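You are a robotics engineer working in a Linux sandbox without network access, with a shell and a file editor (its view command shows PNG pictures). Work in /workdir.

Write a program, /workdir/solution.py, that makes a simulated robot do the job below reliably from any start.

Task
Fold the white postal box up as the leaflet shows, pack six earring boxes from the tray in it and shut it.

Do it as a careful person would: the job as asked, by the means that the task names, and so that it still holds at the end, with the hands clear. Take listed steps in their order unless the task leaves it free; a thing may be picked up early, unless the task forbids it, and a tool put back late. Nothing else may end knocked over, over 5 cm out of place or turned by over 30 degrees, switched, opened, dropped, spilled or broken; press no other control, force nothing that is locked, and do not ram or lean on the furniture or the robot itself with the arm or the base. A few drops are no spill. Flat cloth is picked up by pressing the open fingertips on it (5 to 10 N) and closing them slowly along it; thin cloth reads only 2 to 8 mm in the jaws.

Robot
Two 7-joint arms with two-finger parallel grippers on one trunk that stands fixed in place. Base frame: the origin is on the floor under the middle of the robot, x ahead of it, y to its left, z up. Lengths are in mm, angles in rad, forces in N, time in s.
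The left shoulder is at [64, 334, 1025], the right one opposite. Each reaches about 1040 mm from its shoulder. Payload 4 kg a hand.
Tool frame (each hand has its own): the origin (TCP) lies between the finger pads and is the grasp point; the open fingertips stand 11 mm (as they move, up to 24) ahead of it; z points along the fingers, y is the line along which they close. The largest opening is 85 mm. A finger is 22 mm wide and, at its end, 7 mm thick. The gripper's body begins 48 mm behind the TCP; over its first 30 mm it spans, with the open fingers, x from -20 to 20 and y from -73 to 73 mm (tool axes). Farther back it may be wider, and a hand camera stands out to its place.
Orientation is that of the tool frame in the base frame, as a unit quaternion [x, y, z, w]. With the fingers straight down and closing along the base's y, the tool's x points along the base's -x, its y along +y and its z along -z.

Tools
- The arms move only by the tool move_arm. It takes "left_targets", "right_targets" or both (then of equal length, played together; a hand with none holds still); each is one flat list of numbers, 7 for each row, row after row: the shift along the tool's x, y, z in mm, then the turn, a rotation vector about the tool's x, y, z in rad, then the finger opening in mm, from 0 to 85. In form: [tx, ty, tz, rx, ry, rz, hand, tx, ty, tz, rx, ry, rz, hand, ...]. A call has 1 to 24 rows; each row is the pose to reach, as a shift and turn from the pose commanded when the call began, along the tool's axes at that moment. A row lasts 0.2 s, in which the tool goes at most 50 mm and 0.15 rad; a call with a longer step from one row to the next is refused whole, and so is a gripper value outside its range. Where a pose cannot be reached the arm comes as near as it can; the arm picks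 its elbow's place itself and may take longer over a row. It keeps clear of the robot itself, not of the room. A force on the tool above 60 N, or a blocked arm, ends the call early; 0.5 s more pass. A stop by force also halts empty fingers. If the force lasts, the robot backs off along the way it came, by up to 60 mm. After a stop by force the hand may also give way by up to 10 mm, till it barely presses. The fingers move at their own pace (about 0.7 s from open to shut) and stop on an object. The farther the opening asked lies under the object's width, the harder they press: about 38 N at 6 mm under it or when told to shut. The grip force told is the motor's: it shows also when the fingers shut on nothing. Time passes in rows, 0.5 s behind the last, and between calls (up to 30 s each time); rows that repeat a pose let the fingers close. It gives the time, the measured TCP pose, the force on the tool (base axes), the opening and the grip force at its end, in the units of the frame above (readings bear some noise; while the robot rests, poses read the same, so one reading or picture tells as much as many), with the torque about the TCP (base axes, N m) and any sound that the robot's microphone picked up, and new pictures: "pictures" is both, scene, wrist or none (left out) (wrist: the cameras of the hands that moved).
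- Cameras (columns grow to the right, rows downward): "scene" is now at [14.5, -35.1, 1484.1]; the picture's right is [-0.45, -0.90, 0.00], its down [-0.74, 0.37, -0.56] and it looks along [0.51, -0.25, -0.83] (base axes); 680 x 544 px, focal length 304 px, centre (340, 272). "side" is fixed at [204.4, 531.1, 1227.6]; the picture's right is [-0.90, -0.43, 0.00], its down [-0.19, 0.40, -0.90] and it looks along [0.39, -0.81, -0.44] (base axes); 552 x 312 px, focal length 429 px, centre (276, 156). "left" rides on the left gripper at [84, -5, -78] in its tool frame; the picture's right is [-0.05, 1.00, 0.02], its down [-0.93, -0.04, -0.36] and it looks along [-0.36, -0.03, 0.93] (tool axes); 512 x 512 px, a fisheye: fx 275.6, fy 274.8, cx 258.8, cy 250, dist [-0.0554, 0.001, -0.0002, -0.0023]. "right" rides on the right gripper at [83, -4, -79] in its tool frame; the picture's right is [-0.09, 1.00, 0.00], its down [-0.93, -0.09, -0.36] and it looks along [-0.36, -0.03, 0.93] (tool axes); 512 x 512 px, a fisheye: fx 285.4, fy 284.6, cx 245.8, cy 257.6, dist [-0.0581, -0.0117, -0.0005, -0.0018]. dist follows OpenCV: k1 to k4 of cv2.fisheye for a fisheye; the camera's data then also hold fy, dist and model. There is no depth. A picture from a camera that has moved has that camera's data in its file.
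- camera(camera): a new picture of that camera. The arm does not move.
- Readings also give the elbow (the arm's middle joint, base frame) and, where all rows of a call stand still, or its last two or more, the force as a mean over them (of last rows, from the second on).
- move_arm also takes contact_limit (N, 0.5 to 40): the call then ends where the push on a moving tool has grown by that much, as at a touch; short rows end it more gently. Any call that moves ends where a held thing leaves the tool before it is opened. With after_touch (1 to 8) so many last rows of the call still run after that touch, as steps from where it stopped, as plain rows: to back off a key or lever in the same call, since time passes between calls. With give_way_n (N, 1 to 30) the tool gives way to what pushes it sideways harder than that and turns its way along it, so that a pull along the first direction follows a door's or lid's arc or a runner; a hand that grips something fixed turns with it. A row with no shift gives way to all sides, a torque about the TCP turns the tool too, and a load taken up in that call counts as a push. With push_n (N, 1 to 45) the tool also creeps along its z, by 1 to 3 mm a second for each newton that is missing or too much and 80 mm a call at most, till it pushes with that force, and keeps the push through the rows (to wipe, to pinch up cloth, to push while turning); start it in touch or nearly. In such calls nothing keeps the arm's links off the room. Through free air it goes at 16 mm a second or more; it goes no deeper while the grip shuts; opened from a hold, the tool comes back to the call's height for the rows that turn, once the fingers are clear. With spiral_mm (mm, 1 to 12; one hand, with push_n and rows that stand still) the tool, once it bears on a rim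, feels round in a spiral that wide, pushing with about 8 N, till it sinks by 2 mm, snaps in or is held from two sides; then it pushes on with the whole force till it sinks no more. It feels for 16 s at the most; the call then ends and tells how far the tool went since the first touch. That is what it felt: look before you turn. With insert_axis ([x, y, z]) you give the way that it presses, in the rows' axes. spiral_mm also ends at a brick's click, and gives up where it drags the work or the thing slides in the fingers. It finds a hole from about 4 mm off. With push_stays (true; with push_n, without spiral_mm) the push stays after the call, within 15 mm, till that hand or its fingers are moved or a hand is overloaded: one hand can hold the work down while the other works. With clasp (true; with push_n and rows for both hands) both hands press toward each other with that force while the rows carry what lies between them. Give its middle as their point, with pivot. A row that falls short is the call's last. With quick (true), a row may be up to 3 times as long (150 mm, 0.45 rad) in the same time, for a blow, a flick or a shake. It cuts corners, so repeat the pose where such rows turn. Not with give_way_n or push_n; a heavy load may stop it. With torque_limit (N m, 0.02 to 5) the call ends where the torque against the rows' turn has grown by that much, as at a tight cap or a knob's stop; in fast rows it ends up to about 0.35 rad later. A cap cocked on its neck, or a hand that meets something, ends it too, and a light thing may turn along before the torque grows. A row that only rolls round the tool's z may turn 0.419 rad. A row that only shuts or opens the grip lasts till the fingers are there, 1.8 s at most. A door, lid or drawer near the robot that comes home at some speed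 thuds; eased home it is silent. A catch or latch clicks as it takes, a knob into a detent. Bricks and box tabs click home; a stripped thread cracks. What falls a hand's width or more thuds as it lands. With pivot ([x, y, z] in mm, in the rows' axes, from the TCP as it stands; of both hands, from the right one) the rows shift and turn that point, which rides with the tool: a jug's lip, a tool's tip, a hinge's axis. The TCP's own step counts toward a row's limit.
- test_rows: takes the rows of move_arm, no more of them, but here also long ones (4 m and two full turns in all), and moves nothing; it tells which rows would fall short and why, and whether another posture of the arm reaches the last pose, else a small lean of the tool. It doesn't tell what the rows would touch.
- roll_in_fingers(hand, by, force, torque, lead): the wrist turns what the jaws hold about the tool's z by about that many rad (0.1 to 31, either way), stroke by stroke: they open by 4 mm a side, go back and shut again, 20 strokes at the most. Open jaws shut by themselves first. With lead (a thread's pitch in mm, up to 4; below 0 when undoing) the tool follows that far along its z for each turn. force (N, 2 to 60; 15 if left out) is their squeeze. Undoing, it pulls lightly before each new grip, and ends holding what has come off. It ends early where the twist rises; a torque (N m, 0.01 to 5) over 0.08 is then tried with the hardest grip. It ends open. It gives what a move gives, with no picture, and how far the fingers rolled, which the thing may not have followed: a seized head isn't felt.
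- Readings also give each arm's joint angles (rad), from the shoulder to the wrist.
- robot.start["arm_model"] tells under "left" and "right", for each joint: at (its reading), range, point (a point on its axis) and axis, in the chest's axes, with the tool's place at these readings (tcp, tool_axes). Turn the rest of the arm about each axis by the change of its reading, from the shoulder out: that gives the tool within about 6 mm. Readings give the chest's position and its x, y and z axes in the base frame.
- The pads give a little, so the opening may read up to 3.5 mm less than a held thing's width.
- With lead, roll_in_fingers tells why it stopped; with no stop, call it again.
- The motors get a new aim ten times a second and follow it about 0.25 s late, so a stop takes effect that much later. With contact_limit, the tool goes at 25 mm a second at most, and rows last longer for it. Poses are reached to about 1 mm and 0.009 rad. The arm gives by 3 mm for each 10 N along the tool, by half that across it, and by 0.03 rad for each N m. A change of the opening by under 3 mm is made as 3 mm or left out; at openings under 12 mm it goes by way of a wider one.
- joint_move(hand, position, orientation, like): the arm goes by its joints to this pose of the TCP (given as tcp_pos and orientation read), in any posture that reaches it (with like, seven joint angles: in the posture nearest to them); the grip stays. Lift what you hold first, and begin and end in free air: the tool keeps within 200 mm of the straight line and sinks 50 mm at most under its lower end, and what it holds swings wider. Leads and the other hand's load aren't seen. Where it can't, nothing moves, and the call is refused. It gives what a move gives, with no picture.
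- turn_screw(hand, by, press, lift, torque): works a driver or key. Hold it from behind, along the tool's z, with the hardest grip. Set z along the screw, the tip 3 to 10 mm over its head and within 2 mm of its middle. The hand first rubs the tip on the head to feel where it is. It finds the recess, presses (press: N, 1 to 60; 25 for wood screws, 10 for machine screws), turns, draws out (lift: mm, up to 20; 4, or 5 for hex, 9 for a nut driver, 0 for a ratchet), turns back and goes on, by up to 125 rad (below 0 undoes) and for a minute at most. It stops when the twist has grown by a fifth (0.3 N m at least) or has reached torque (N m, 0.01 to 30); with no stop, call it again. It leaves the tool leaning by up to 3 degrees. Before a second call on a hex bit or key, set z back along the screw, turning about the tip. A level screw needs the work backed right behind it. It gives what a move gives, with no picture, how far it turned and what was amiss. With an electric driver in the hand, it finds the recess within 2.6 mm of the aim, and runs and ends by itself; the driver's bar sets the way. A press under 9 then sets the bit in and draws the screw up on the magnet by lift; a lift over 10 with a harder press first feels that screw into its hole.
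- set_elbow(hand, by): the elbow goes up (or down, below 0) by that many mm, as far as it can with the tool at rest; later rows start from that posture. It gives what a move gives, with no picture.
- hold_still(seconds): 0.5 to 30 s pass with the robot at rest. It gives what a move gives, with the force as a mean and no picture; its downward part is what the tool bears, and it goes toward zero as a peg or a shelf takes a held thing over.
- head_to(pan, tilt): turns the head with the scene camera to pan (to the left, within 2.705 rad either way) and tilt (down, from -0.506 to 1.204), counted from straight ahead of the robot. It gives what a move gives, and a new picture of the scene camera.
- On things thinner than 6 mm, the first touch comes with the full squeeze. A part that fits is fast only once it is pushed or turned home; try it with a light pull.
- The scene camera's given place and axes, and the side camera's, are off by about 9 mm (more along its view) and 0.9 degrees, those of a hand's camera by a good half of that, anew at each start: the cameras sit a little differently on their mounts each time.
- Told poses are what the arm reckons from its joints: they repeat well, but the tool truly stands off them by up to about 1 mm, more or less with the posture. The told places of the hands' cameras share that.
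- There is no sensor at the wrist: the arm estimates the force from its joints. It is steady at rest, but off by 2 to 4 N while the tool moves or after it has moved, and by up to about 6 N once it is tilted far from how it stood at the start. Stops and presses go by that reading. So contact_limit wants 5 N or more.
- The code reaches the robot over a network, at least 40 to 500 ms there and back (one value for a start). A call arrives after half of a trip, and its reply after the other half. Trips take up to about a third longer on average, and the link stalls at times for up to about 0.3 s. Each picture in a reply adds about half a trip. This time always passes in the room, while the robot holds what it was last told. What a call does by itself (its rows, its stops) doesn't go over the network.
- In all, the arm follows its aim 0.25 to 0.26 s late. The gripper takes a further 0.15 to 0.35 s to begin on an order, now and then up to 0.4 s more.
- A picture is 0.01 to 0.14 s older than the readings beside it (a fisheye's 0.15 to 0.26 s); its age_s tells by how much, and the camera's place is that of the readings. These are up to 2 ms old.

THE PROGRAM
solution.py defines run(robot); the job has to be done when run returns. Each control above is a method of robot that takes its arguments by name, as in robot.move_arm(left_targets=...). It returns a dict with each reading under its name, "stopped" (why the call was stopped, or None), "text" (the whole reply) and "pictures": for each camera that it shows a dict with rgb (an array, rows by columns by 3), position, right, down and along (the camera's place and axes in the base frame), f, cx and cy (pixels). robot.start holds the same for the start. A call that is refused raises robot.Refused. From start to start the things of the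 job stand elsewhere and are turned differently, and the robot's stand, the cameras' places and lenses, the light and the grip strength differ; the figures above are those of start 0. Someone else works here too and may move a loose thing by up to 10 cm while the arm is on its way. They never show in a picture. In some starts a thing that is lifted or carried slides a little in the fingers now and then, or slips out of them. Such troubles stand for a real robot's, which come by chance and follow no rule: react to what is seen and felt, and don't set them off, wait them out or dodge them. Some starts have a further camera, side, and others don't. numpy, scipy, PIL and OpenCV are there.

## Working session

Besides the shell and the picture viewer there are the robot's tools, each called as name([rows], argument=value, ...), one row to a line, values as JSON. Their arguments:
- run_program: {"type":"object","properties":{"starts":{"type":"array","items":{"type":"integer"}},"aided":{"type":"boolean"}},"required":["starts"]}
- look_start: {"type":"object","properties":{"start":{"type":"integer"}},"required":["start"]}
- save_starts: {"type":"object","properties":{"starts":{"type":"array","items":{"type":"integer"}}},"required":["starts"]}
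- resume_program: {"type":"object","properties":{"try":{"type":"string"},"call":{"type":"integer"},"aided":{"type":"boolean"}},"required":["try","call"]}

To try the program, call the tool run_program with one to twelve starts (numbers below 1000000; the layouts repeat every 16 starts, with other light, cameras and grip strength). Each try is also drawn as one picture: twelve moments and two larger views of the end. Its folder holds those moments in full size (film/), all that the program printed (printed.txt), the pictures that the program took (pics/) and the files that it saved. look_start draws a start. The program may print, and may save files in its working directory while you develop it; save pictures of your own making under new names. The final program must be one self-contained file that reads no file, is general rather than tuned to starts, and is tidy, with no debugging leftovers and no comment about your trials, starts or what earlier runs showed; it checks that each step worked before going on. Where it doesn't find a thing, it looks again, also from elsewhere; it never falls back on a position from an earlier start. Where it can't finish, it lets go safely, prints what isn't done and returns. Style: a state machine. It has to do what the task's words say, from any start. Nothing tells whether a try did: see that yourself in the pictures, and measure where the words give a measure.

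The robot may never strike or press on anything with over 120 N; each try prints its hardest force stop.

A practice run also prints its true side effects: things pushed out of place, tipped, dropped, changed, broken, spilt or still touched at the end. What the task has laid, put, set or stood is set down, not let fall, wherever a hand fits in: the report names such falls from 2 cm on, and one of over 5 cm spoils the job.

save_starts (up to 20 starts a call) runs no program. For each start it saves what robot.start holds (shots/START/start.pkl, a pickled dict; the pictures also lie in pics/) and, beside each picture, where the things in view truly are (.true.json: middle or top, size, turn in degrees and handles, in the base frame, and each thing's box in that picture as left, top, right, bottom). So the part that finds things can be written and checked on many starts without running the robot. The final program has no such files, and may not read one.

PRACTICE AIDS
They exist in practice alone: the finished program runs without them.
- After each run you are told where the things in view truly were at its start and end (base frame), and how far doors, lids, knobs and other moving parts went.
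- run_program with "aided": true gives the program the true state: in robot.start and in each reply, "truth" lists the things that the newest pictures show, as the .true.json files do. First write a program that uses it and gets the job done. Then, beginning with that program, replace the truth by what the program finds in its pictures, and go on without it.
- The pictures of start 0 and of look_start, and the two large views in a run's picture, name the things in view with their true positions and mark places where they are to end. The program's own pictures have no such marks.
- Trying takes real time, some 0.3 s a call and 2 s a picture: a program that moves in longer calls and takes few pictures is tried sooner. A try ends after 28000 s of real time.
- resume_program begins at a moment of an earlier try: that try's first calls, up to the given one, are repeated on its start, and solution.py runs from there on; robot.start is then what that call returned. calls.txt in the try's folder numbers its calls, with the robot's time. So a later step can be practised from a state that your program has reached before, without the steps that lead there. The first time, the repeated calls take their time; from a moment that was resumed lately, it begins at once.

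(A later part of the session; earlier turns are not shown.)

```bash
cd /workdir/dev; cat p0_head.py p1_model.py p2_vision.py
```

```text
"""Fold a postal box from its flat blank, pack six earring boxes in it and shut it.

Lengths are in mm, angles in degrees and forces in N.
"""
import collections
import contextlib
import dataclasses
import math

import cv2
import numpy as np
from scipy import linalg, ndimage, optimize
from scipy.spatial.transform import Rotation

HANDS = ('left', 'right')
OTHER = {'left': 'right', 'right': 'left'}
SIGN = {'left': 1, 'right': -1}
X, Y, Z = np.eye(3)


class Trouble(Exception):
    """A step has not worked."""


def sin(angle):
    return math.sin(math.radians(angle))


def cos(angle):
    return math.cos(math.radians(angle))


def toward(angle):
    return np.array([cos(angle), sin(angle)])


def bearing(v):
    return math.degrees(math.atan2(v[1], v[0]))


def wrap(angle, half=180.):
    return (angle + half) % (2 * half) - half


def unit(v):
    return np.asarray(v, float) / np.linalg.norm(v)


def turn(axis, angle):
    return Rotation.from_rotvec(np.radians(angle) * np.asarray(axis, float)).as_matrix()


# ---------------------------------------------------------------- the box
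# Box axes: u from the floor's middle toward the lid, v to the left, w up from the table.

CARD = 3.0


def mirrored(half):
    return half + [(u, -v) for u, v in reversed(half)]


def blank_panels():
    """name: (parent, point on the crease, crease axis, outline on the flat blank)."""
    panels = {
        'floor': (None, None, None, mirrored([(-69, 91.5), (69, 91.5)])),
        'front': ('floor', (-69, 0), Y, mirrored([(-106, 92.7), (-69, 92.7)])),
        'top': ('front', (-106, 0), Y, mirrored([(-112, 88.5), (-106, 88.5)])),
        'inner': ('top', (-112, 0), Y, mirrored([(-148.2, 33.5), (-150, 35), (-150, 65.5), (-148.2, 67),
                                                 (-148.2, 86), (-112, 88.5)])),
        'back': ('floor', (69, 0), -Y, mirrored([(69, 92.7), (106, 92.7)])),
        'lid': ('back', (106, 0), -Y, mirrored([(106, 88), (235, 88)])),
        'tuck': ('lid', (235, 0), -Y, mirrored([(235, 82), (264, 71.3)])),
    }
    for hand, s in zip(HANDS, (1, -1)):
        def sided(points):
            return [(u, s * v) for u, v in points[::s]]
        panels[hand + ' side'] = ('floor', (0, s * 91.5), s * X,
                                  sided([(-66, 91.5), (-66, 128.5), (66, 128.5), (66, 91.5)]))
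        panels[hand + ' front ear'] = (hand + ' side', (-66, 0), Y,
                                       sided([(-113, 94.8), (-113, 117), (-92, 127), (-66, 127), (-66, 94.8)]))
        panels[hand + ' back ear'] = (hand + ' side', (66, 0), -Y,
                                      sided([(66, 94.8), (66, 127), (90, 127), (110, 117), (110, 94.8)]))
        panels[hand + ' wing'] = ('lid', (0, s * 88), s * X,
                                  sided([(113, 88), (114, 95), (122, 105), (144, 116.7), (217, 116.7), (228, 88)]))
    return {k: (p, c, a, np.array(o, float)) for k, (p, c, a, o) in panels.items()}


PANELS = blank_panels()
SLOTS = [np.array([(-65.3, s * 32), (-65.3, s * 68.5), (-61.2, s * 68.5), (-61.2, s * 32)][::-s], float) for s in (1, -1)]


def within(outline, points):
    """Which of the 2-D points lie inside the outline."""
    a, b = outline, np.roll(outline, -1, 0)
    x, y = points[..., 0, None], points[..., 1, None]
    cross = (a[:, 1] > y) != (b[:, 1] > y)
    at = a[:, 0] + (y - a[:, 1]) * (b[:, 0] - a[:, 0]) / np.where(a[:, 1] == b[:, 1], 1, b[:, 1] - a[:, 1])
    return (cross & (x < at)).sum(-1) % 2 == 1


def outline_samples(spacing=4.):
    """Points along each panel's cut edges and creases: name -> (points, outward normals, is a cut edge)."""
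    samples = {}
    for name, (_, _, _, outline) in PANELS.items():
        points, normals = [], []
        for ring in [outline] + (SLOTS if name == 'floor' else []):
            for a, b in zip(ring, np.roll(ring, -1, 0)):
                length = np.linalg.norm(b - a)
                if length > 6:
                    along = (b - a) / length
                    for t in np.linspace(3, length - 3, max(1, round((length - 6) / spacing) + 1)):
                        points.append(a + t * along)
                        normals.append([-along[1], along[0]])
        points, normals = np.array(points), np.array(normals)
        joined = np.zeros(len(points), bool)
        for other, (_, _, _, ring) in PANELS.items():
            if other != name:
                joined |= within(ring, points + 0.5 * normals)
        samples[name] = points, normals, ~joined
    return samples


SAMPLES = outline_samples()


class Box:
    """The box's place (x, y, z of the table, yaw of u), whether it is tipped back on its lid, and each crease's angle."""

    def __init__(self, **values):
        self.values = dict.fromkeys(['x', 'y', 'z', 'yaw', 'on lid'] + list(PANELS)[1:], 0.)
        self.values.update(values)

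    def __getitem__(self, name):
        return self.values[name]

    def changed(self, changes):
        return Box(**{**self.values, **changes})

    def stances(self):
        """The ways in which it can stand as it is folded."""
        return [self] + [self.changed({'on lid': 1 - self['on lid']})] * int(20 < self['back'] < 70)

    def walls(self, play):
        return {name: play for name in ('left side', 'right side', 'back') if self[name]}

    def lid_rise(self):
        return 180 - self['back'] - self['lid']

    def at(self, u, v, w=0.):
        return np.array([self['x'], self['y'], self['z']]) + turn(Z, self['yaw']) @ [u, v, w]

    def local(self, point):
        return turn(Z, -self['yaw']) @ (np.asarray(point) - self.at(0, 0))

    def from_walls(self, points):
        """How far the points (x, y) stay from the walls."""
        return min(abs(max(np.abs(self.local([*point, 0])[:2]) - (66, 91.5))) for point in points)

    def frames(self):
        """name -> (R, t), which take a point of the flat blank's middle plane to the base frame."""
        frames, tip = {}, self['on lid'] * self['back']
        for name, (parent, crease, axis, _) in PANELS.items():
            if parent is None:
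                (R, t), crease, axis, angle = (turn(Z, self['yaw']), self.at(0, 0, CARD / 2)), (69, 0), Y, tip
            else:
                (R, t), angle = frames[parent], self[name]
            fold, pivot = turn(axis, angle), np.array([*crease, 0.])
            frames[name] = R @ fold, t + R @ (pivot - fold @ pivot)
        return frames

    def point(self, name, u, v, off=0.):
        R, t = self.frames()[name]
        return R @ [u, v, off] + t

    def height(self):
        return max((PANELS[name][3] @ R[2, :2] + t[2]).max() for name, (R, t) in self.frames().items()) - self['z']

    def footprint(self):
        """Points (u, v) under the cut edges."""
        frames = self.changed({'x': 0, 'y': 0, 'yaw': 0}).frames()
        return np.vstack([points[cut][::4] @ frames[name][0][:2, :2].T + frames[name][1][:2]
                          for name, (points, _, cut) in SAMPLES.items()])

    def hits(self, eye, points, skip=None):
        """For each point, the share of the way from the eye to it at which the ray first meets card."""
        first = np.full(len(points), np.inf)
        for name, (R, t) in self.frames().items():
            if name == skip:
                continue
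            e, p = (eye - t) @ R, (points - t) @ R
            for face in (-CARD / 2, CARD / 2):
                share = (face - e[2]) / np.where(p[:, 2] == e[2], 1e-9, p[:, 2] - e[2])
                met = (share > 0) & within(PANELS[name][3], e[:2] + share[:, None] * (p[:, :2] - e[:2]))
                first = np.where(met, np.minimum(first, share), first)
        return first


# ---------------------------------------------------------------- seeing

CELL = 4.
GRID = np.stack(np.meshgrid(np.arange(-100, 1100, CELL), np.arange(-760, 760, CELL), indexing='ij'), -1)


def cells(points):
    return (np.asarray(points)[..., :2] - GRID[0, 0]) / CELL


def crossing(eye, points, middle, R, half):
    """The shares of the way from the eye to each point at which the ray enters and leaves a block."""
    e, d = (eye - middle) @ R, (points - eye) @ R
    d = np.where(np.abs(d) < 1e-9, 1e-9, d)
    a, b = (-half - e) / d, (half - e) / d
    return np.minimum(a, b).max(-1), np.maximum(a, b).min(-1)


class View:
    """One picture with its camera. mount is the camera's own error: a shift (mm) and a turn (degrees)."""

    def __init__(self, picture, name, mount=None, hands=()):
        self.name, self.data, self.hands = name, picture, hands
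        self.rgb = np.asarray(picture['rgb'], np.float32)
        self.told = np.array(picture['position'], float)
        self.axes = Rotation.from_matrix(np.array([picture['right'], picture['down'], picture['along']]).T).as_matrix()
        self.remount(np.zeros(6) if mount is None else mount)
        self.smooth = cv2.GaussianBlur(self.rgb, (0, 0), 0.7)

    def remount(self, mount):
        self.mount = np.array(mount, float)
        self.eye = self.told + self.axes @ self.mount[:3]
        self.R = self.axes @ turn(self.mount[3:], 1.)

    def project(self, points):
        d, c = (np.asarray(points, float) - self.eye) @ self.R, self.data
        r = np.hypot(d[..., 0], d[..., 1]) + 1e-9
        angle = np.arctan2(r, d[..., 2])
        if 'dist' in c:
            bent = angle * np.polyval(list(c['dist'])[::-1] + [1.], angle ** 2)
        else:
            bent = np.tan(np.minimum(angle, 1.3))
        bent = np.where(angle > 1.25, 9., bent) / r
        return np.stack([c['cx'] + c['f'] * bent * d[..., 0], c['cy'] + c.get('fy', c['f']) * bent * d[..., 1]], -1)

    def covers(self, pixels, margin=6):
        h, w, _ = self.rgb.shape
        inside = (pixels > margin).all(-1) & (pixels < (w - margin, h - margin)).all(-1)
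        if 'dist' in self.data:
            inside &= np.linalg.norm(pixels - (self.data['cx'], self.data['cy']), axis=-1) < 1.0 * self.data['f'] - margin
        return inside

    def unhidden(self, points):
        """Which points no hand or arm hides."""
        clear = np.ones(points.shape[:-1], bool)
        for solid in self.hands:
            enter, leave = crossing(self.eye, points, *solid)
            clear &= ~((enter < leave) & (enter > 0) & (enter < 1))
        return clear

    def sample(self, image, pixels):
        pixels = pixels.astype(np.float32)
        return cv2.remap(image, pixels[..., 0], pixels[..., 1], cv2.INTER_LINEAR, borderMode=cv2.BORDER_REPLICATE)

    def from_above(self, z, grid=GRID):
        """The colours of the level z at the grid's points, and which of these the camera sees."""
        points = np.dstack([grid, np.full(grid.shape[:2], z)])
        pixels = self.project(points)
        return self.sample(self.rgb, pixels), self.covers(pixels) & self.unhidden(points)


def hand_solids(tcp, R, gap, elbow=None):
    """Boxes (middle, axes, half sizes) that enclose a hand and, given its elbow, its arm."""
    tip = finger_reach(gap)
    parts = [((0, 0, -110), (42, 48, 62)), ((0, 0, -70), (22, 76, 30))]
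    for s in (1, -1):
        parts += [((0, s * (gap / 2 + 7), tip - 20), (13, 9, 22)),
                  ((0, s * (gap / 2 + 16), tip - 52), (22, 28, 20))]
    if elbow is not None:
        parts += [((65, 0, -105), (50, 52, 38)), ((0, 0, -260), (55, 55, 110))]
    solids = [(tcp + R @ middle, R, np.array(half, float)) for middle, half in parts]
    if elbow is not None:
        wrist = tcp - 310 * R[:, 2]
        along = unit(np.array(elbow) - wrist)
        across = unit(np.cross(along, [0.1, 0.2, 1.]))
        solids.append(((wrist + elbow) / 2, np.array([across, np.cross(along, across), along]).T, np.array([60, 60, 220.])))
    return solids


def finger_reach(gap):
    """How far the finger ends stand ahead of the TCP."""
    return math.sqrt(57.5 ** 2 - (gap / 2 - 5.5) ** 2) - 33.


def visible_edges(box, view):
    """Outline points that the view should show with the table or a dark cut edge beyond them."""
    found = []
    for name, (R, t) in box.frames().items():
        points, normals, cut = SAMPLES[name]
        facing = (view.eye - t) @ R[:, 2]
        flat = np.c_[points + CARD / 2 * normals * ~cut[:, None], np.full(len(points), math.copysign(CARD / 2, facing))]
        P, N = flat @ R.T + t, np.c_[normals, np.zeros(len(points))] @ R.T
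        sight = (view.eye - P) / np.linalg.norm(view.eye - P, axis=1, keepdims=True)
        edge_shows = cut & ((sight * N).sum(1) > 0.45)
        out = N - edge_shows[:, None] * np.sign(facing) * R[:, 2]
        pixels = view.project(P)
        before = box.hits(view.eye, P - 2.5 * out)
        beyond = box.hits(view.eye, P + np.where(cut, 2.5, 1)[:, None] * N, skip=name)
        good = view.covers(pixels) & view.unhidden(P - 3 * out) & view.unhidden(P + 3 * out)
        good &= (before > 0.99) & np.isfinite(before)
        good &= np.where(edge_shows, beyond > 0.99, np.isinf(beyond) & (np.abs(sight @ R[:, 2]) > 0.25))
        along = view.project(P + np.cross(R[:, 2], N)) - pixels
        across = along[:, ::-1] * (1, -1) / (np.linalg.norm(along, axis=1, keepdims=True) + 1e-9)
        across *= np.sign(((view.project(P + out) - pixels) * across).sum(1, keepdims=True))
        if good.any():
            found.append((name, flat[good], pixels[good], across[good]))
    return found


def find_edges(view, pixels, across, span):
    """Where and whether, within span pixels of the expected edge, white card gives way to something darker or browner."""
    steps = np.arange(-span - 3, span + 3.01, 0.5)
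    lines, along = pixels[:, None] + steps[None, :, None] * across[:, None], across[:, None, ::-1] * (1, -1)
    rgb = np.mean([view.sample(view.smooth, lines + k * along) for k in (-2, 0, 2)], 0)
    light, warm = rgb.min(2), np.log((rgb[..., 0] + 10) / (rgb[..., 2] + 10))
    dims = (light[:, :-4] - light[:, 4:]) / np.maximum(light.max(1, keepdims=True), 80)
    fall = (np.maximum(dims, 0) + 0.8 * (warm[:, 4:] - warm[:, :-4]))[:, 3:-3]
    steps = steps[5:-5]
    best = np.argmax(fall[:, 1:-1] * (1 - 0.4 * (steps[1:-1] / span) ** 2), 1) + 1
    rows = np.arange(len(best))
    a, b, c = fall[rows, best - 1], fall[rows, best], fall[rows, best + 1]
    shift = steps[best] + 0.25 * (a - c) / np.minimum(a - 2 * b + c, -1e-6)
    real = (b >= a) & (b >= c) & (b > 0.1)
    return pixels + np.where(real, shift, 0)[:, None] * across, real


def fit_box(box, views, free, spans=(8, 4, 2.5), remount=False):
    """Move the free values (name: how far they may be off) till the outline lies on the pictures' edges.

    Gives the box and the share of its outline that was found, among the edges that run the worst way.
    With remount the cameras' mounts move too.
    """
    names = list(free)
    cameras = sorted({view.name for view in views}) if remount else []
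    loose = np.array([free[n] for n in names] + [5, 5, 5, 0.6, 0.6, 0.6] * len(cameras), float)
    prior = np.array([box[n] for n in names] + [0.] * 6 * len(cameras))
    x = np.r_[prior[:len(names)], [v for c in cameras for v in next(w for w in views if w.name == c).mount]]

    def apply(x):
        for view in views if remount else ():
            at = len(names) + 6 * cameras.index(view.name)
            view.remount(x[at:at + 6])
        return box.changed(dict(zip(names, x)))

    def misses(x):
        frames = apply(x).frames()
        return np.concatenate([((view.project(flat @ frames[name][0].T + frames[name][1]) - seen) * across).sum(1)
                               for view, name, flat, seen, across in matches])

    for span in spans:
        matches, expected, now = [], np.zeros((2, 2)), apply(x)
        for view in views:
            for name, flat, pixels, across in visible_edges(now, view):
                seen, real = find_edges(view, pixels, across, span)
                matches.append((view, name, flat[real], seen[real], across[real]))
                expected += across.T @ across
        if sum(len(m[2]) for m in matches) < 8:
            return box, 0.
        for step in range(4):
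            miss = misses(x)
            if step % 2 == 0:
                slope = np.array([(misses(x + 0.01 * e) - miss) / 0.01 for e in np.eye(len(x))]).T
            weight = 1 / (1 + (miss / (span / 4)) ** 2) ** 2
            x = x - np.linalg.solve(slope.T @ (weight[:, None] * slope) + np.diag(4 / loose ** 2),
                                    slope.T @ (weight * miss) + 4 * (x - prior) / loose ** 2)
    across = np.vstack([match[4] for match in matches])[np.abs(misses(x)) < 0.6 * span]
    few = 5 * np.eye(2)
    return apply(x), float(linalg.eigvalsh(across.T @ across + few * len(across) / expected.trace(), expected + few)[0])


def tint(rgb):
    """Colour without brightness, so that shadows don't show."""
    red, green, blue = np.moveaxis(np.log(cv2.GaussianBlur(rgb, (0, 0), 0.6) + 3), -1, 0)
    return np.dstack([red - blue, green - (red + blue) / 2])


def cast(points, eye, z):
    """Where the points appear on the level z."""
    return (eye + (points - eye) * ((eye[2] - z) / np.maximum(eye[2] - points[..., 2:], 20)))[..., :2]


def square(middle, reach, cell=1):
    return np.moveaxis(np.mgrid[-reach:reach:cell, -reach:reach:cell], 0, -1) + middle[:2]


def paint(grid, polygons):
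    """A slightly blurred picture of these polygons (corners, value from 0 to 1) on a grid of 1 mm."""
    image = np.zeros(3 * np.array(grid.shape[:2]), np.uint8)
    for corners, value in polygons:
        cv2.fillPoly(image, [np.round(48 * (corners - grid[0, 0])[:, ::-1] + 16).astype(np.int32)], 255 * value, shift=4)
    image = cv2.resize(image, grid.shape[1::-1], interpolation=cv2.INTER_AREA)
    return cv2.GaussianBlur(image.astype(np.float32) / 255, (0, 0), 1.2)


def white_faces(box, eye, grid):
    """The box's white faces as they appear against the table; its cut edges are brown."""
    faces, edges = [], []
    for name, (R, t) in box.frames().items():
        up = np.sign((eye - t) @ R[:, 2]) * CARD / 2 * R[:, 2]
        faces.append(PANELS[name][3] @ R[:, :2].T + t + up)
        points, normals, cut = SAMPLES[name]
        P, N = points[cut] @ R[:, :2].T + t, normals[cut] @ R[:, :2].T
        along = 2.5 * np.cross(N, R[:, 2])
        pieces = np.stack([along + up, along - up, -along - up, -along + up], 1) + (P + 0.05 * N)[:, None]
        edges.append(pieces[((eye - P) * N).sum(1) > 0])
    edges = np.vstack(edges)
    edges = edges[box.hits(eye, edges.mean(1)) > 0.995]
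    return paint(grid, [(cast(face, eye, box['z']), 1) for face in faces] + [(e, 0.3) for e in cast(edges, eye, box['z'])])


def read_creases(box, view, table, creases):
    """Gives the box with each of these creases (name: least and most angle) as the picture shows it."""
    grid = square(box.at(60, 0), 280)
    rgb, seen = view.from_above(box['z'], grid)
    colour, faces = tint(rgb), white_faces(box, view.eye, grid)
    card = seen & (faces > 0.9)
    off_white = np.linalg.norm(colour - np.median(colour[card], 0), axis=2)
    bright = rgb[..., 2] > 0.65 * np.median(rgb[card, 2])
    near = seen & (faces < 0.1) & ndimage.maximum_filter(faces > 0.9, 41)
    white = np.clip(1.1 - 1.2 * off_white / np.median(off_white[near]), 0, 1)
    least_miss = np.where(table.inland(grid) > 5, -1, -0.3 * bright)  # beyond the table, other things may be white too

    def misfit(guess):
        return (np.maximum(white_faces(guess, view.eye, grid) - white, least_miss) ** 2)[seen].sum()

    for step, reach in ((5, 360), (2, 10), (1, 2)):
        for name, (least, most) in creases.items():
            angles = np.arange(max(least, box[name] - reach), min(most, box[name] + reach) + 0.1, step)
            box = min([box] + [box.changed({name: angle}) for angle in angles], key=misfit)
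    read_creases.misfit = misfit  # dev
    read_creases.debug = white * seen, white_faces(box, view.eye, grid)  # dev
    return box
```

```bash
cd /workdir/dev; cat p3_search.py p3_t_cases.py p4_arms.py
```

```text
def silhouette(box, eye):
    """The cells of the table that the box hides from the eye."""
    mask = np.zeros(GRID.shape[:2], np.uint8)
    for name, (R, t) in box.frames().items():
        corners = cast(PANELS[name][3] @ R[:, :2].T + t, eye, box['z'])
        cv2.fillPoly(mask, [np.round(16 * cells(corners)[:, ::-1]).astype(np.int32)], 1, shift=4)
    return mask > 0


def slopes(image, blur):
    return np.dstack(np.gradient(cv2.GaussianBlur(image.astype(np.float32), (0, 0), blur)))


def search_box(box, view, yaws):
    """Look all over the table for the box's outline at these turns; gives the box there and how well it matches."""
    rgb, seen = view.from_above(box['z'])
    edges = slopes(np.log(rgb.min(2) + 10), 1.2) * seen[..., None]
    edges /= np.linalg.norm(edges, axis=2, keepdims=True) + 0.04
    best, found = -1., box
    for yaw in yaws:
        shape = slopes(silhouette(box.changed({'yaw': yaw}), view.eye), 1.)
        left, top, width, height = cv2.boundingRect(shape.any(2).astype(np.uint8))
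        match = cv2.matchTemplate(edges, shape[top:top + height, left:left + width], cv2.TM_CCORR)
        _, score, _, (column, row) = cv2.minMaxLoc(match / np.linalg.norm(shape, axis=2).sum())
        if score > best:
            best = score
            found = box.changed({'x': box['x'] + CELL * (row - top), 'y': box['y'] + CELL * (column - left), 'yaw': yaw})
    return found, best



HANDY = (450, -50, 90)
OVERHANG = -1000


class Table:
    """The table's front edge, and how far each spot is from the things that stand on it."""

    def __init__(self, view, box):
        rgb, seen = view.from_above(box['z'])
        red, green, blue = np.log(cv2.GaussianBlur(rgb, (0, 0), 0.7) + 8).transpose(2, 0, 1)
        colour = np.dstack([red - green, blue - green, 0.3 * green])
        from_box = CELL * ndimage.distance_transform_edt(~silhouette(box, view.eye))
        around = seen & (from_box > 10) & (from_box < 60)
        bare = around & (np.linalg.norm(colour - np.median(colour[around], 0), axis=2) < 0.08)
        x, y = ((GRID - box.at(0, 0)[:2]) / 300).transpose(2, 0, 1)
        terms = np.dstack([np.ones_like(x), x, y, x * x, x * y, y * y])
        for reach in (120, 240, 400):
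            A = terms[bare]
            shading = terms @ np.linalg.solve(A.T @ A + np.diag([0, 5, 5, 50, 50, 50]), A.T @ colour[bare])
            bare = (np.linalg.norm(colour - shading, axis=2) < 0.085) & (from_box < reach)
            bare = ndimage.binary_propagation(around & bare, mask=ndimage.binary_opening(bare, iterations=2))
        columns = np.flatnonzero(bare.sum(0) > 25)
        front = GRID[bare[:, columns].argmax(0), columns]
        lines = [np.polyfit((a[1], b[1]), (a[0], b[0]), 1) for a in front[::4] for b in front[::4] if b[1] - a[1] > 100]
        if not lines:
            raise Trouble('the table is not in sight')
        self.edge = max(lines, key=lambda line: (np.abs(np.polyval(line, front[:, 1]) - front[:, 0]) < 6).sum())
        things = ndimage.binary_opening(~bare & (from_box > 9) & (self.inland(GRID) > 15), np.ones((3, 3)))
        self.space = CELL * (ndimage.distance_transform_edt(~things) - ndimage.distance_transform_edt(things))

    def inland(self, points):
        return points[..., 0] - np.polyval(self.edge, points[..., 1])

    def room(self, points):
        return ndimage.map_coordinates(self.space, np.moveaxis(cells(points), -1, 0), order=1, mode='nearest')

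    def crowding(self, places, spots):
        """For each place (x, y, yaw) of the box, how much its spots (u, v, room, way to the edge) lack."""
        places, spots = np.asarray(places, float)[..., None, :], np.asarray(spots, float)
        at = (places[..., 0] + 1j * places[..., 1]
              + (spots[:, 0] + 1j * spots[:, 1]) * np.exp(1j * np.radians(places[..., 2])))
        points = np.stack([at.real, at.imag], -1)
        return np.maximum(0, np.maximum(spots[:, 2] - self.room(points), spots[:, 3] - self.inland(points)))

    def cost(self, places, spots):
        """Low where the box has room and lies handy: before the robot, with its lid to the left."""
        return (self.crowding(places, spots) ** 2).sum(-1) + ((np.subtract(places, HANDY) / (8, 20, 1.5)) ** 2).sum(-1)

    def best_place(self, spots):
        places = np.mgrid[400:600:5, -260:140:5, 65:116:5].reshape(3, -1).T
        return places[np.argmin(np.concatenate([self.cost(part, spots) for part in np.array_split(places, 20)]))]

    def bare_spot(self, box):
        """A point near the box, away from its lid, with room all round it."""
        def worth(point):
            room = min(self.room(point[None])[0], self.inland(point), box.from_walls([point]) - 20, 60)
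            return room - np.linalg.norm(point - box.at(-150, 0)[:2]) / 20

        return max((box.at(u, v)[:2] for u in range(-250, 1, 10) for v in range(-200, 201, 10) if u < -90 or abs(v) > 110), key=worth)

    def way(self, start, goal, spots, steps=16):
        """Places along which the box can slide from start to goal clear of everything."""
        def strain(middle):
            places = np.vstack([start, middle.reshape(-1, 3), goal])
            passed = np.vstack([places[1:-1], (places[1:] + places[:-1]) / 2])
            return np.r_[(np.diff(places, axis=0) * (1, 1, 3)).ravel(), self.crowding(passed, spots).ravel()]

        middle = optimize.least_squares(strain, np.linspace(start, goal, steps + 1)[1:-1].ravel(), max_nfev=40).x
        return np.vstack([start, middle.reshape(-1, 3), goal])


# ---------------------------------------------------------------- the earring boxes
# An earring box is called a case here; its place is [x, y, yaw].

CASE_SIDE, CASE_HEIGHT = 39., 16.
TRAY_FLOOR, TRAY_RIM = 4., 11.


def case_outline(case, eye, top):
    """The case as it appears on the level of its top."""
    corners = np.array([[*(case[:2] + CASE_SIDE / math.sqrt(2) * toward(case[2] + angle)), z]
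                        for angle in range(45, 360, 90) for z in (top, top - CASE_HEIGHT)])
    return cv2.convexHull(cast(corners, eye, top).astype(np.float32))[:, 0]


def blueness(rgb, white):
    warm, green = np.moveaxis(tint(rgb) - white, -1, 0)
    return -warm - np.abs(green)


def find_cases(view, white, top, grid):
    """The places of the cases on this grid, whose tops are about at the given level."""
    rgb, seen = view.from_above(top, grid)
    blue = np.clip((blueness(rgb, white) - 0.03) / 0.15, 0, 1) * seen
    from_middle = np.linalg.norm(square(np.zeros(2), 40), axis=2)
    inside, around = from_middle < 18, (from_middle > 30) & (from_middle < 38)
    score, cases = cv2.filter2D(blue, -1, inside / inside.sum() - around / around.sum()), []
    while score.max() > 0.42:
        cases.append(np.r_[grid.reshape(-1, 2)[score.argmax()], 0])
        score[np.linalg.norm(grid - cases[-1][:2], axis=2) < 35] = 0
    misfits = np.zeros(len(cases))
    for i in list(range(len(cases))) * 2:
        cases[i], misfits[i] = fit_case(view, white, top, cases[i], cases[:i] + cases[i + 1:])
    find_cases.debug = misfits  # dev
    return [case for case, misfit in zip(cases, misfits) if misfit < 0.4]


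def fit_case(view, white, top, case, others):
    """Gives the case's exact place, and the share of its area by which the picture differs from that."""
    grid = square(case, 42)
    rgb, seen = view.from_above(top, grid)
    blue, from_middle = blueness(rgb, white), np.linalg.norm(grid - case[:2], axis=2)
    blue = np.clip(1.3 * blue / max(0.1, np.percentile(blue[from_middle < 18], 65)) - 0.15, 0, 1)
    seen &= (from_middle < 40) & (paint(grid, [(case_outline(other, view.eye, top), 1) for other in others]) < 0.1)

    def misfit(place):
        printed = np.abs((grid - place[:2]) @ turn(Z, place[2])[:2, :2]).max(2) < 14
        misses = (paint(grid, [(case_outline(place, view.eye, top), 1)]) - blue) ** 2
        return (misses * np.where(printed, 0.2, 1))[seen].sum() / CASE_SIDE ** 2

    case = min((np.r_[case[:2], yaw] for yaw in range(0, 90, 15)), key=misfit)
    options = {'initial_simplex': np.vstack([case, case + np.diag([3, 3, 6])]), 'xatol': 0.2, 'fatol': 1}
    found = optimize.minimize(misfit, case, method='Nelder-Mead', options=options)
    return found.x, found.fun + 0.6 * (1 - seen[from_middle < 20].mean())


def stray_map(view, white, top, grid, others):
    """How surely each point of the grid shows a case, and at which points neither shade nor the other cases leave doubt."""
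    rgb, seen = view.from_above(top, grid)
    blue = ndimage.grey_closing(np.clip((blueness(rgb, white) - 0.03) / 0.15, 0, 1), 5)
    if blue.max() > 0.9:
        seen &= (blue > 0.9) | (rgb[..., 0] > 0.7 * np.median(rgb[blue > 0.9, 0]))
    seen &= paint(grid, [(case_outline(other, view.eye, top), 1) for other in others]) < 0.02
    return blue * seen, seen


def fit_fallen(views, white, box, point, others):
    """The middle and the axes of a case that lies near the point in any way, and how far the pictures differ from that."""
    top, grid = box['z'] + TRAY_FLOOR + CASE_HEIGHT, square(point, 72)
    points = np.dstack([grid, np.full(grid.shape[:2], top)])[::2, ::2]
    rays = []
    for view in views:
        blue, seen = (image[::2, ::2] for image in stray_map(view, white, top, grid, others))
        rays.append((np.tile(view.eye, (seen.sum(), 1)), points[seen], blue[seen], box.hits(view.eye, points[seen])))
    eyes, points, blue, card = map(np.concatenate, zip(*rays))
    half = np.array([CASE_SIDE, CASE_SIDE, CASE_HEIGHT]) / 2
    solid = np.vstack([SAMPLES[name][0] @ R[:, :2].T + t for name, (R, t) in box.frames().items()]
                      + [[*other[:2], top] + turn(Z, other[2]) @ (u, v, -2)
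                         for other in others for u in range(-18, 19, 9) for v in range(-18, 19, 9)])

    def axes(pose):
        return turn([*pose[3:5], 0], 1.) @ turn(Z, pose[5])

    def misfit(pose):
        R = axes(pose)
        enter, leave = crossing(eyes, points, pose[:3], R, half)
        shown = np.clip(0.5 + 40 * (leave - enter), 0, 1) * (enter < card)
        sunk = max(box['z'] - pose[2] + np.abs(R[2]) @ half, (half - np.abs((solid - pose[:3]) @ R)).min(1).max(initial=0))
        return ((shown - blue) ** 2).sum() / (blue @ blue + 1) + 0.01 * sunk

    bounds = [*(point[:, None] + (-40, 40)), box['z'] + np.array([6, 52]), (-90, 90), (-90, 90), (0, 110)]
    found = optimize.differential_evolution(misfit, bounds, strategy='randtobest1bin', maxiter=80, seed=0, polish=False)
    return found.x[:3], axes(found.x), found.fun


def finger_prints(point, closing, reaches=(25, 32, 39)):
    """Points under the two fingers as they stand open about a case."""
    return np.array([point[:2] + s * reach * toward(closing) + across * toward(closing + 90)
                     for s in (1, -1) for reach in reaches for across in (-11, -5, 0, 5, 11)])


def clearance(points, cases):
    """How far the points stay from these cases."""
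    return min([np.abs((points - case[:2]) @ turn(Z, case[2])[:2, :2]).max(1).min() - CASE_SIDE / 2 for case in cases] + [99])

# ---------------------------------------------------------------- the arms
# A hand's pose is [x, y, z, azimuth, lean x, lean y, gap]: the point midway between the finger ends, the way
# that the hand's camera stands out, how far the hand leans toward x and y, and the opening.

AT_EASE = [0.4, 0.15, 0.7, 1.8, -0.1, 1.3, -0.8]  # joint angles of an arm that stands aside


def attitude(azimuth, lean_x, lean_y):
    return turn([-lean_y, lean_x, 0], 1.) @ turn(Z, azimuth) @ np.diag([1., -1., -1.])


def tool_frame(pose):
    R = attitude(*pose[3:6])
    return pose[:3] - R[:, 2] * finger_reach(pose[6]), R


def changed(pose, **values):
    pose = np.array(pose, float)
    for name, value in values.items():
        pose[{'z': 2, 'azimuth': 3, 'lean': slice(4, 6), 'gap': 6}[name]] = value
    return pose


class Arms:
    def __init__(self, robot):
        self.robot, self.reply, self.clicks = robot, robot.start, 0
        self.shoulder, self.aim = {}, {}
        for hand in HANDS:
            joint = np.array(robot.start['arm_model'][hand]['point'][1]) @ np.array(self.reply['chest axes'])
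            self.shoulder[hand] = joint + self.reply['chest position']
            roll = SIGN[hand] * math.degrees(self.reply[hand + '_joint angles'][6])
            azimuth = self.outward(hand, self.reply[hand + '_tcp_pos']) - roll
            self.aim[hand] = changed(np.zeros(7), azimuth=azimuth, gap=np.clip(self.gap(hand), 0, 85))
            self.aim[hand] = self.measured(hand)

    def outward(self, hand, point):
        """The azimuth in the middle of the wrist's range."""
        return bearing(np.asarray(point)[:2] - self.shoulder[hand][:2])

    def azimuth(self, hand, point, wanted):
        middle = self.outward(hand, point)
        return middle + wrap(wanted - middle)

    def strain(self, hand, pose):
        """How far the pose lies beyond what the arm reaches with ease."""
        wrist = pose[:3] - 330 * attitude(*pose[3:6])[:, 2]
        distance = np.linalg.norm(wrist - self.shoulder[hand])
        return max(0, abs(pose[3] - self.outward(hand, pose)) - 150) + max(0, distance - 680, 290 - distance)

    def gap(self, hand):
        return self.reply[hand + '_finger_gap']

    def force(self, hand):
        return np.array(self.reply[hand + '_ft_force'], float)

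    def tool(self, hand):
        return np.array(self.reply[hand + '_tcp_pos']), Rotation.from_quat(self.reply[hand + '_orientation']).as_matrix()

    def measured(self, hand):
        (tcp, R), (azimuth, gap) = self.tool(hand), self.aim[hand][[3, 6]]
        lean = math.degrees(math.atan2(np.hypot(*R[:2, 2]), -R[2, 2])) * toward(bearing(-R[:, 2]))
        azimuth += wrap(bearing(turn([lean[1], -lean[0], 0], 1.) @ R[:, 0]) - azimuth)
        return np.r_[tcp + R[:, 2] * finger_reach(gap), azimuth, lean, gap]

    def give(self, hand):
        """How far the hand is held off its aim; the arm is springy, so this shows even a light push."""
        return (self.measured(hand) - self.aim[hand])[:3]

    def take(self, reply):
        self.reply = {**self.reply, **reply}
        self.clicks += sum(line.count('click') for line in reply['text'].split('\n') if line.startswith('heard'))

    def wait(self, seconds):
        self.take(self.robot.hold_still(seconds=seconds))

    def play(self, rows, **options):
        """One call of move_arm through these poses; tells why it stopped, if it did."""
        for hand, poses in rows.items():
            origin, axes = tool_frame(self.aim[hand])
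            options[hand + '_targets'] = [
                float(value) for pose, (tcp, R) in zip(poses, map(tool_frame, poses))
                for value in (*(tcp - origin) @ axes, *Rotation.from_matrix(axes.T @ R).as_rotvec(), pose[6])]
        self.take(self.robot.move_arm(pictures='none', **options))
        for hand, poses in rows.items():
            self.aim[hand] = poses[-1]
            if self.reply['stopped'] or 'push_n' in options or np.linalg.norm(self.give(hand)) > 15:
                self.aim[hand] = self.measured(hand)
        return self.reply['stopped']

    def together(self, ways, step=45., swing=8., **options):
        """Move the hands through their poses, by step mm and swing degrees a row at most."""
        ways = {hand: np.vstack([self.aim[hand], way]) for hand, way in ways.items()}
        legs = {hand: np.diff(way, axis=0) for hand, way in ways.items()}
        counts = 1
        for leg in legs.values():
            turned = np.linalg.norm(leg[:, 3:6], axis=1)
            shifted = np.linalg.norm(leg[:, :3], axis=1) + 0.45 * turned + 0.2 * np.abs(leg[:, 6])
            counts = np.maximum(counts, np.ceil(np.maximum(shifted / step, turned / swing)).astype(int))
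        rows = {hand: [way[i] + legs[hand][i] * (k + 1) / n for i, n in enumerate(counts) for k in range(n)]
                for hand, way in ways.items()}
        part, done = {hand: poses[:24] for hand, poses in rows.items()}, 24
        stopped = self.play(part, **options)
        if stopped and 'left the tool' in stopped:  # also told when card that a finger pushes slides off it
            behind = sum(np.linalg.norm(np.array(part[hand])[:, :6] - self.aim[hand][:6], axis=1) for hand in part)
            done = min(np.argmin(behind) + 1, counts.sum() - 1)
        elif stopped and 'contact_limit' in options:
            return True
        elif stopped:
            raise Trouble(stopped)
        return done < counts.sum() and self.together({hand: rows[hand][done:] for hand in rows}, step, swing, **options)

    def move(self, hand, way, **options):
        return self.together({hand: way}, **options)

    def shift(self, hand, by, **options):
        return self.move(hand, self.aim[hand] + np.r_[by, 0, 0, 0, 0], **options)

    def grip(self, hand, gap):
        self.move(hand, [changed(self.aim[hand], gap=gap)] * 4)

    def glide(self, ways):
        """A move in free air, after which the hands are where they are aimed."""
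        for _ in range(2):
            self.together(ways)
            self.aim.update({hand: self.measured(hand) for hand in ways})
            ends = {hand: np.atleast_2d(way)[-1] for hand, way in ways.items()}
            ways = {hand: end for hand, end in ends.items() if np.linalg.norm(self.aim[hand] - end) > 15}
            if not ways:
                return
        raise Trouble('a hand does not get to its place')

    def rise(self, hand, z):
        if self.aim[hand][2] < z - 5:
            self.glide({hand: changed(self.aim[hand], z=z)})

    def over(self, hand, pose, z):
        """Go up to the height z, then across to above the pose; the wrist turns well away from the other hand."""
        here, there = (changed(p, z=max(z, p[2])) for p in (self.aim[hand], pose))
        way = [here, there]
        if abs(here[3] - there[3]) > 30:
            s = SIGN[hand]
            clear = s * self.aim[OTHER[hand]][1] + 250
            way[1:1] = [np.r_[max(p[0], 430), s * clear, p[2:]] for p in (here, there) if s * p[1] < clear]
        self.glide({hand: way})

    def aside(self, *hands, z):
        """Go up to the height z, then out of the way."""
        ways = {hand: [changed(self.aim[hand], z=max(z, self.aim[hand][2])),
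                       np.r_[self.shoulder[hand] + (350, 50 * SIGN[hand], 0), 60 * SIGN[hand], 0, 0, 85]] for hand in hands}
        ways = {hand: way for hand, way in ways.items() if np.linalg.norm(way[1] - self.aim[hand]) > 20}
        if ways:
            self.glide(ways)
        for hand in hands:
            self.unwind(hand)

    def unwind(self, hand):
        """Bring an arm that stands aside into a posture in which its joints have room both ways."""
        if np.abs(np.subtract(self.reply[hand + '_joint angles'], AT_EASE)).max() > 1:
            tcp, R = tool_frame(self.aim[hand])
            with contextlib.suppress(self.robot.Refused):
                self.take(self.robot.joint_move(hand=hand, position=tcp.tolist(), like=AT_EASE,
                                                orientation=Rotation.from_matrix(R).as_quat().tolist()))

    def raise_elbow(self, hand):
        with contextlib.suppress(self.robot.Refused):
            self.take(self.robot.set_elbow(hand=hand, by=150))

    def settle(self, hand, pose, **options):
        """Go exactly to a pose that should be free."""
        self.move(hand, pose, **options)
        miss = np.linalg.norm(self.measured(hand)[:3] - pose[:3])
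        if miss > 4:
            raise Trouble(f'something is in the way of the {hand} hand')
        if miss > 0.7:
            self.aim[hand] = self.measured(hand)
            self.move(hand, pose)

    def press(self, hand, force=40):
        """Press on what is just below, without pushing it sideways, and keep pressing."""
        free = self.force(hand)
        if not self.shift(hand, -20 * Z, contact_limit=6):
            raise Trouble('there is nothing to hold down')
        self.move(hand, [self.aim[hand]] * 5, push_n=force, push_stays=True)
        eased = self.aim[hand] + np.r_[(self.force(hand) - free)[:2] / 1.8, np.zeros(5)]
        self.move(hand, [eased] * 5, push_n=force, push_stays=True)

    def lower(self, hand, lowest):
        """Lower the hand till it meets something or is that low, and give its height."""
        while self.move(hand, changed(self.aim[hand], z=lowest), contact_limit=6):
            self.shift(hand, -3 * Z)
            if self.give(hand)[2] > 1.5:
                return self.measured(hand)[2]
        return lowest

    def touch_down(self, hand, lowest):
        height = self.lower(hand, lowest)
        if height <= lowest:
            raise Trouble('the hand meets nothing where the box was seen')
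        return height
```

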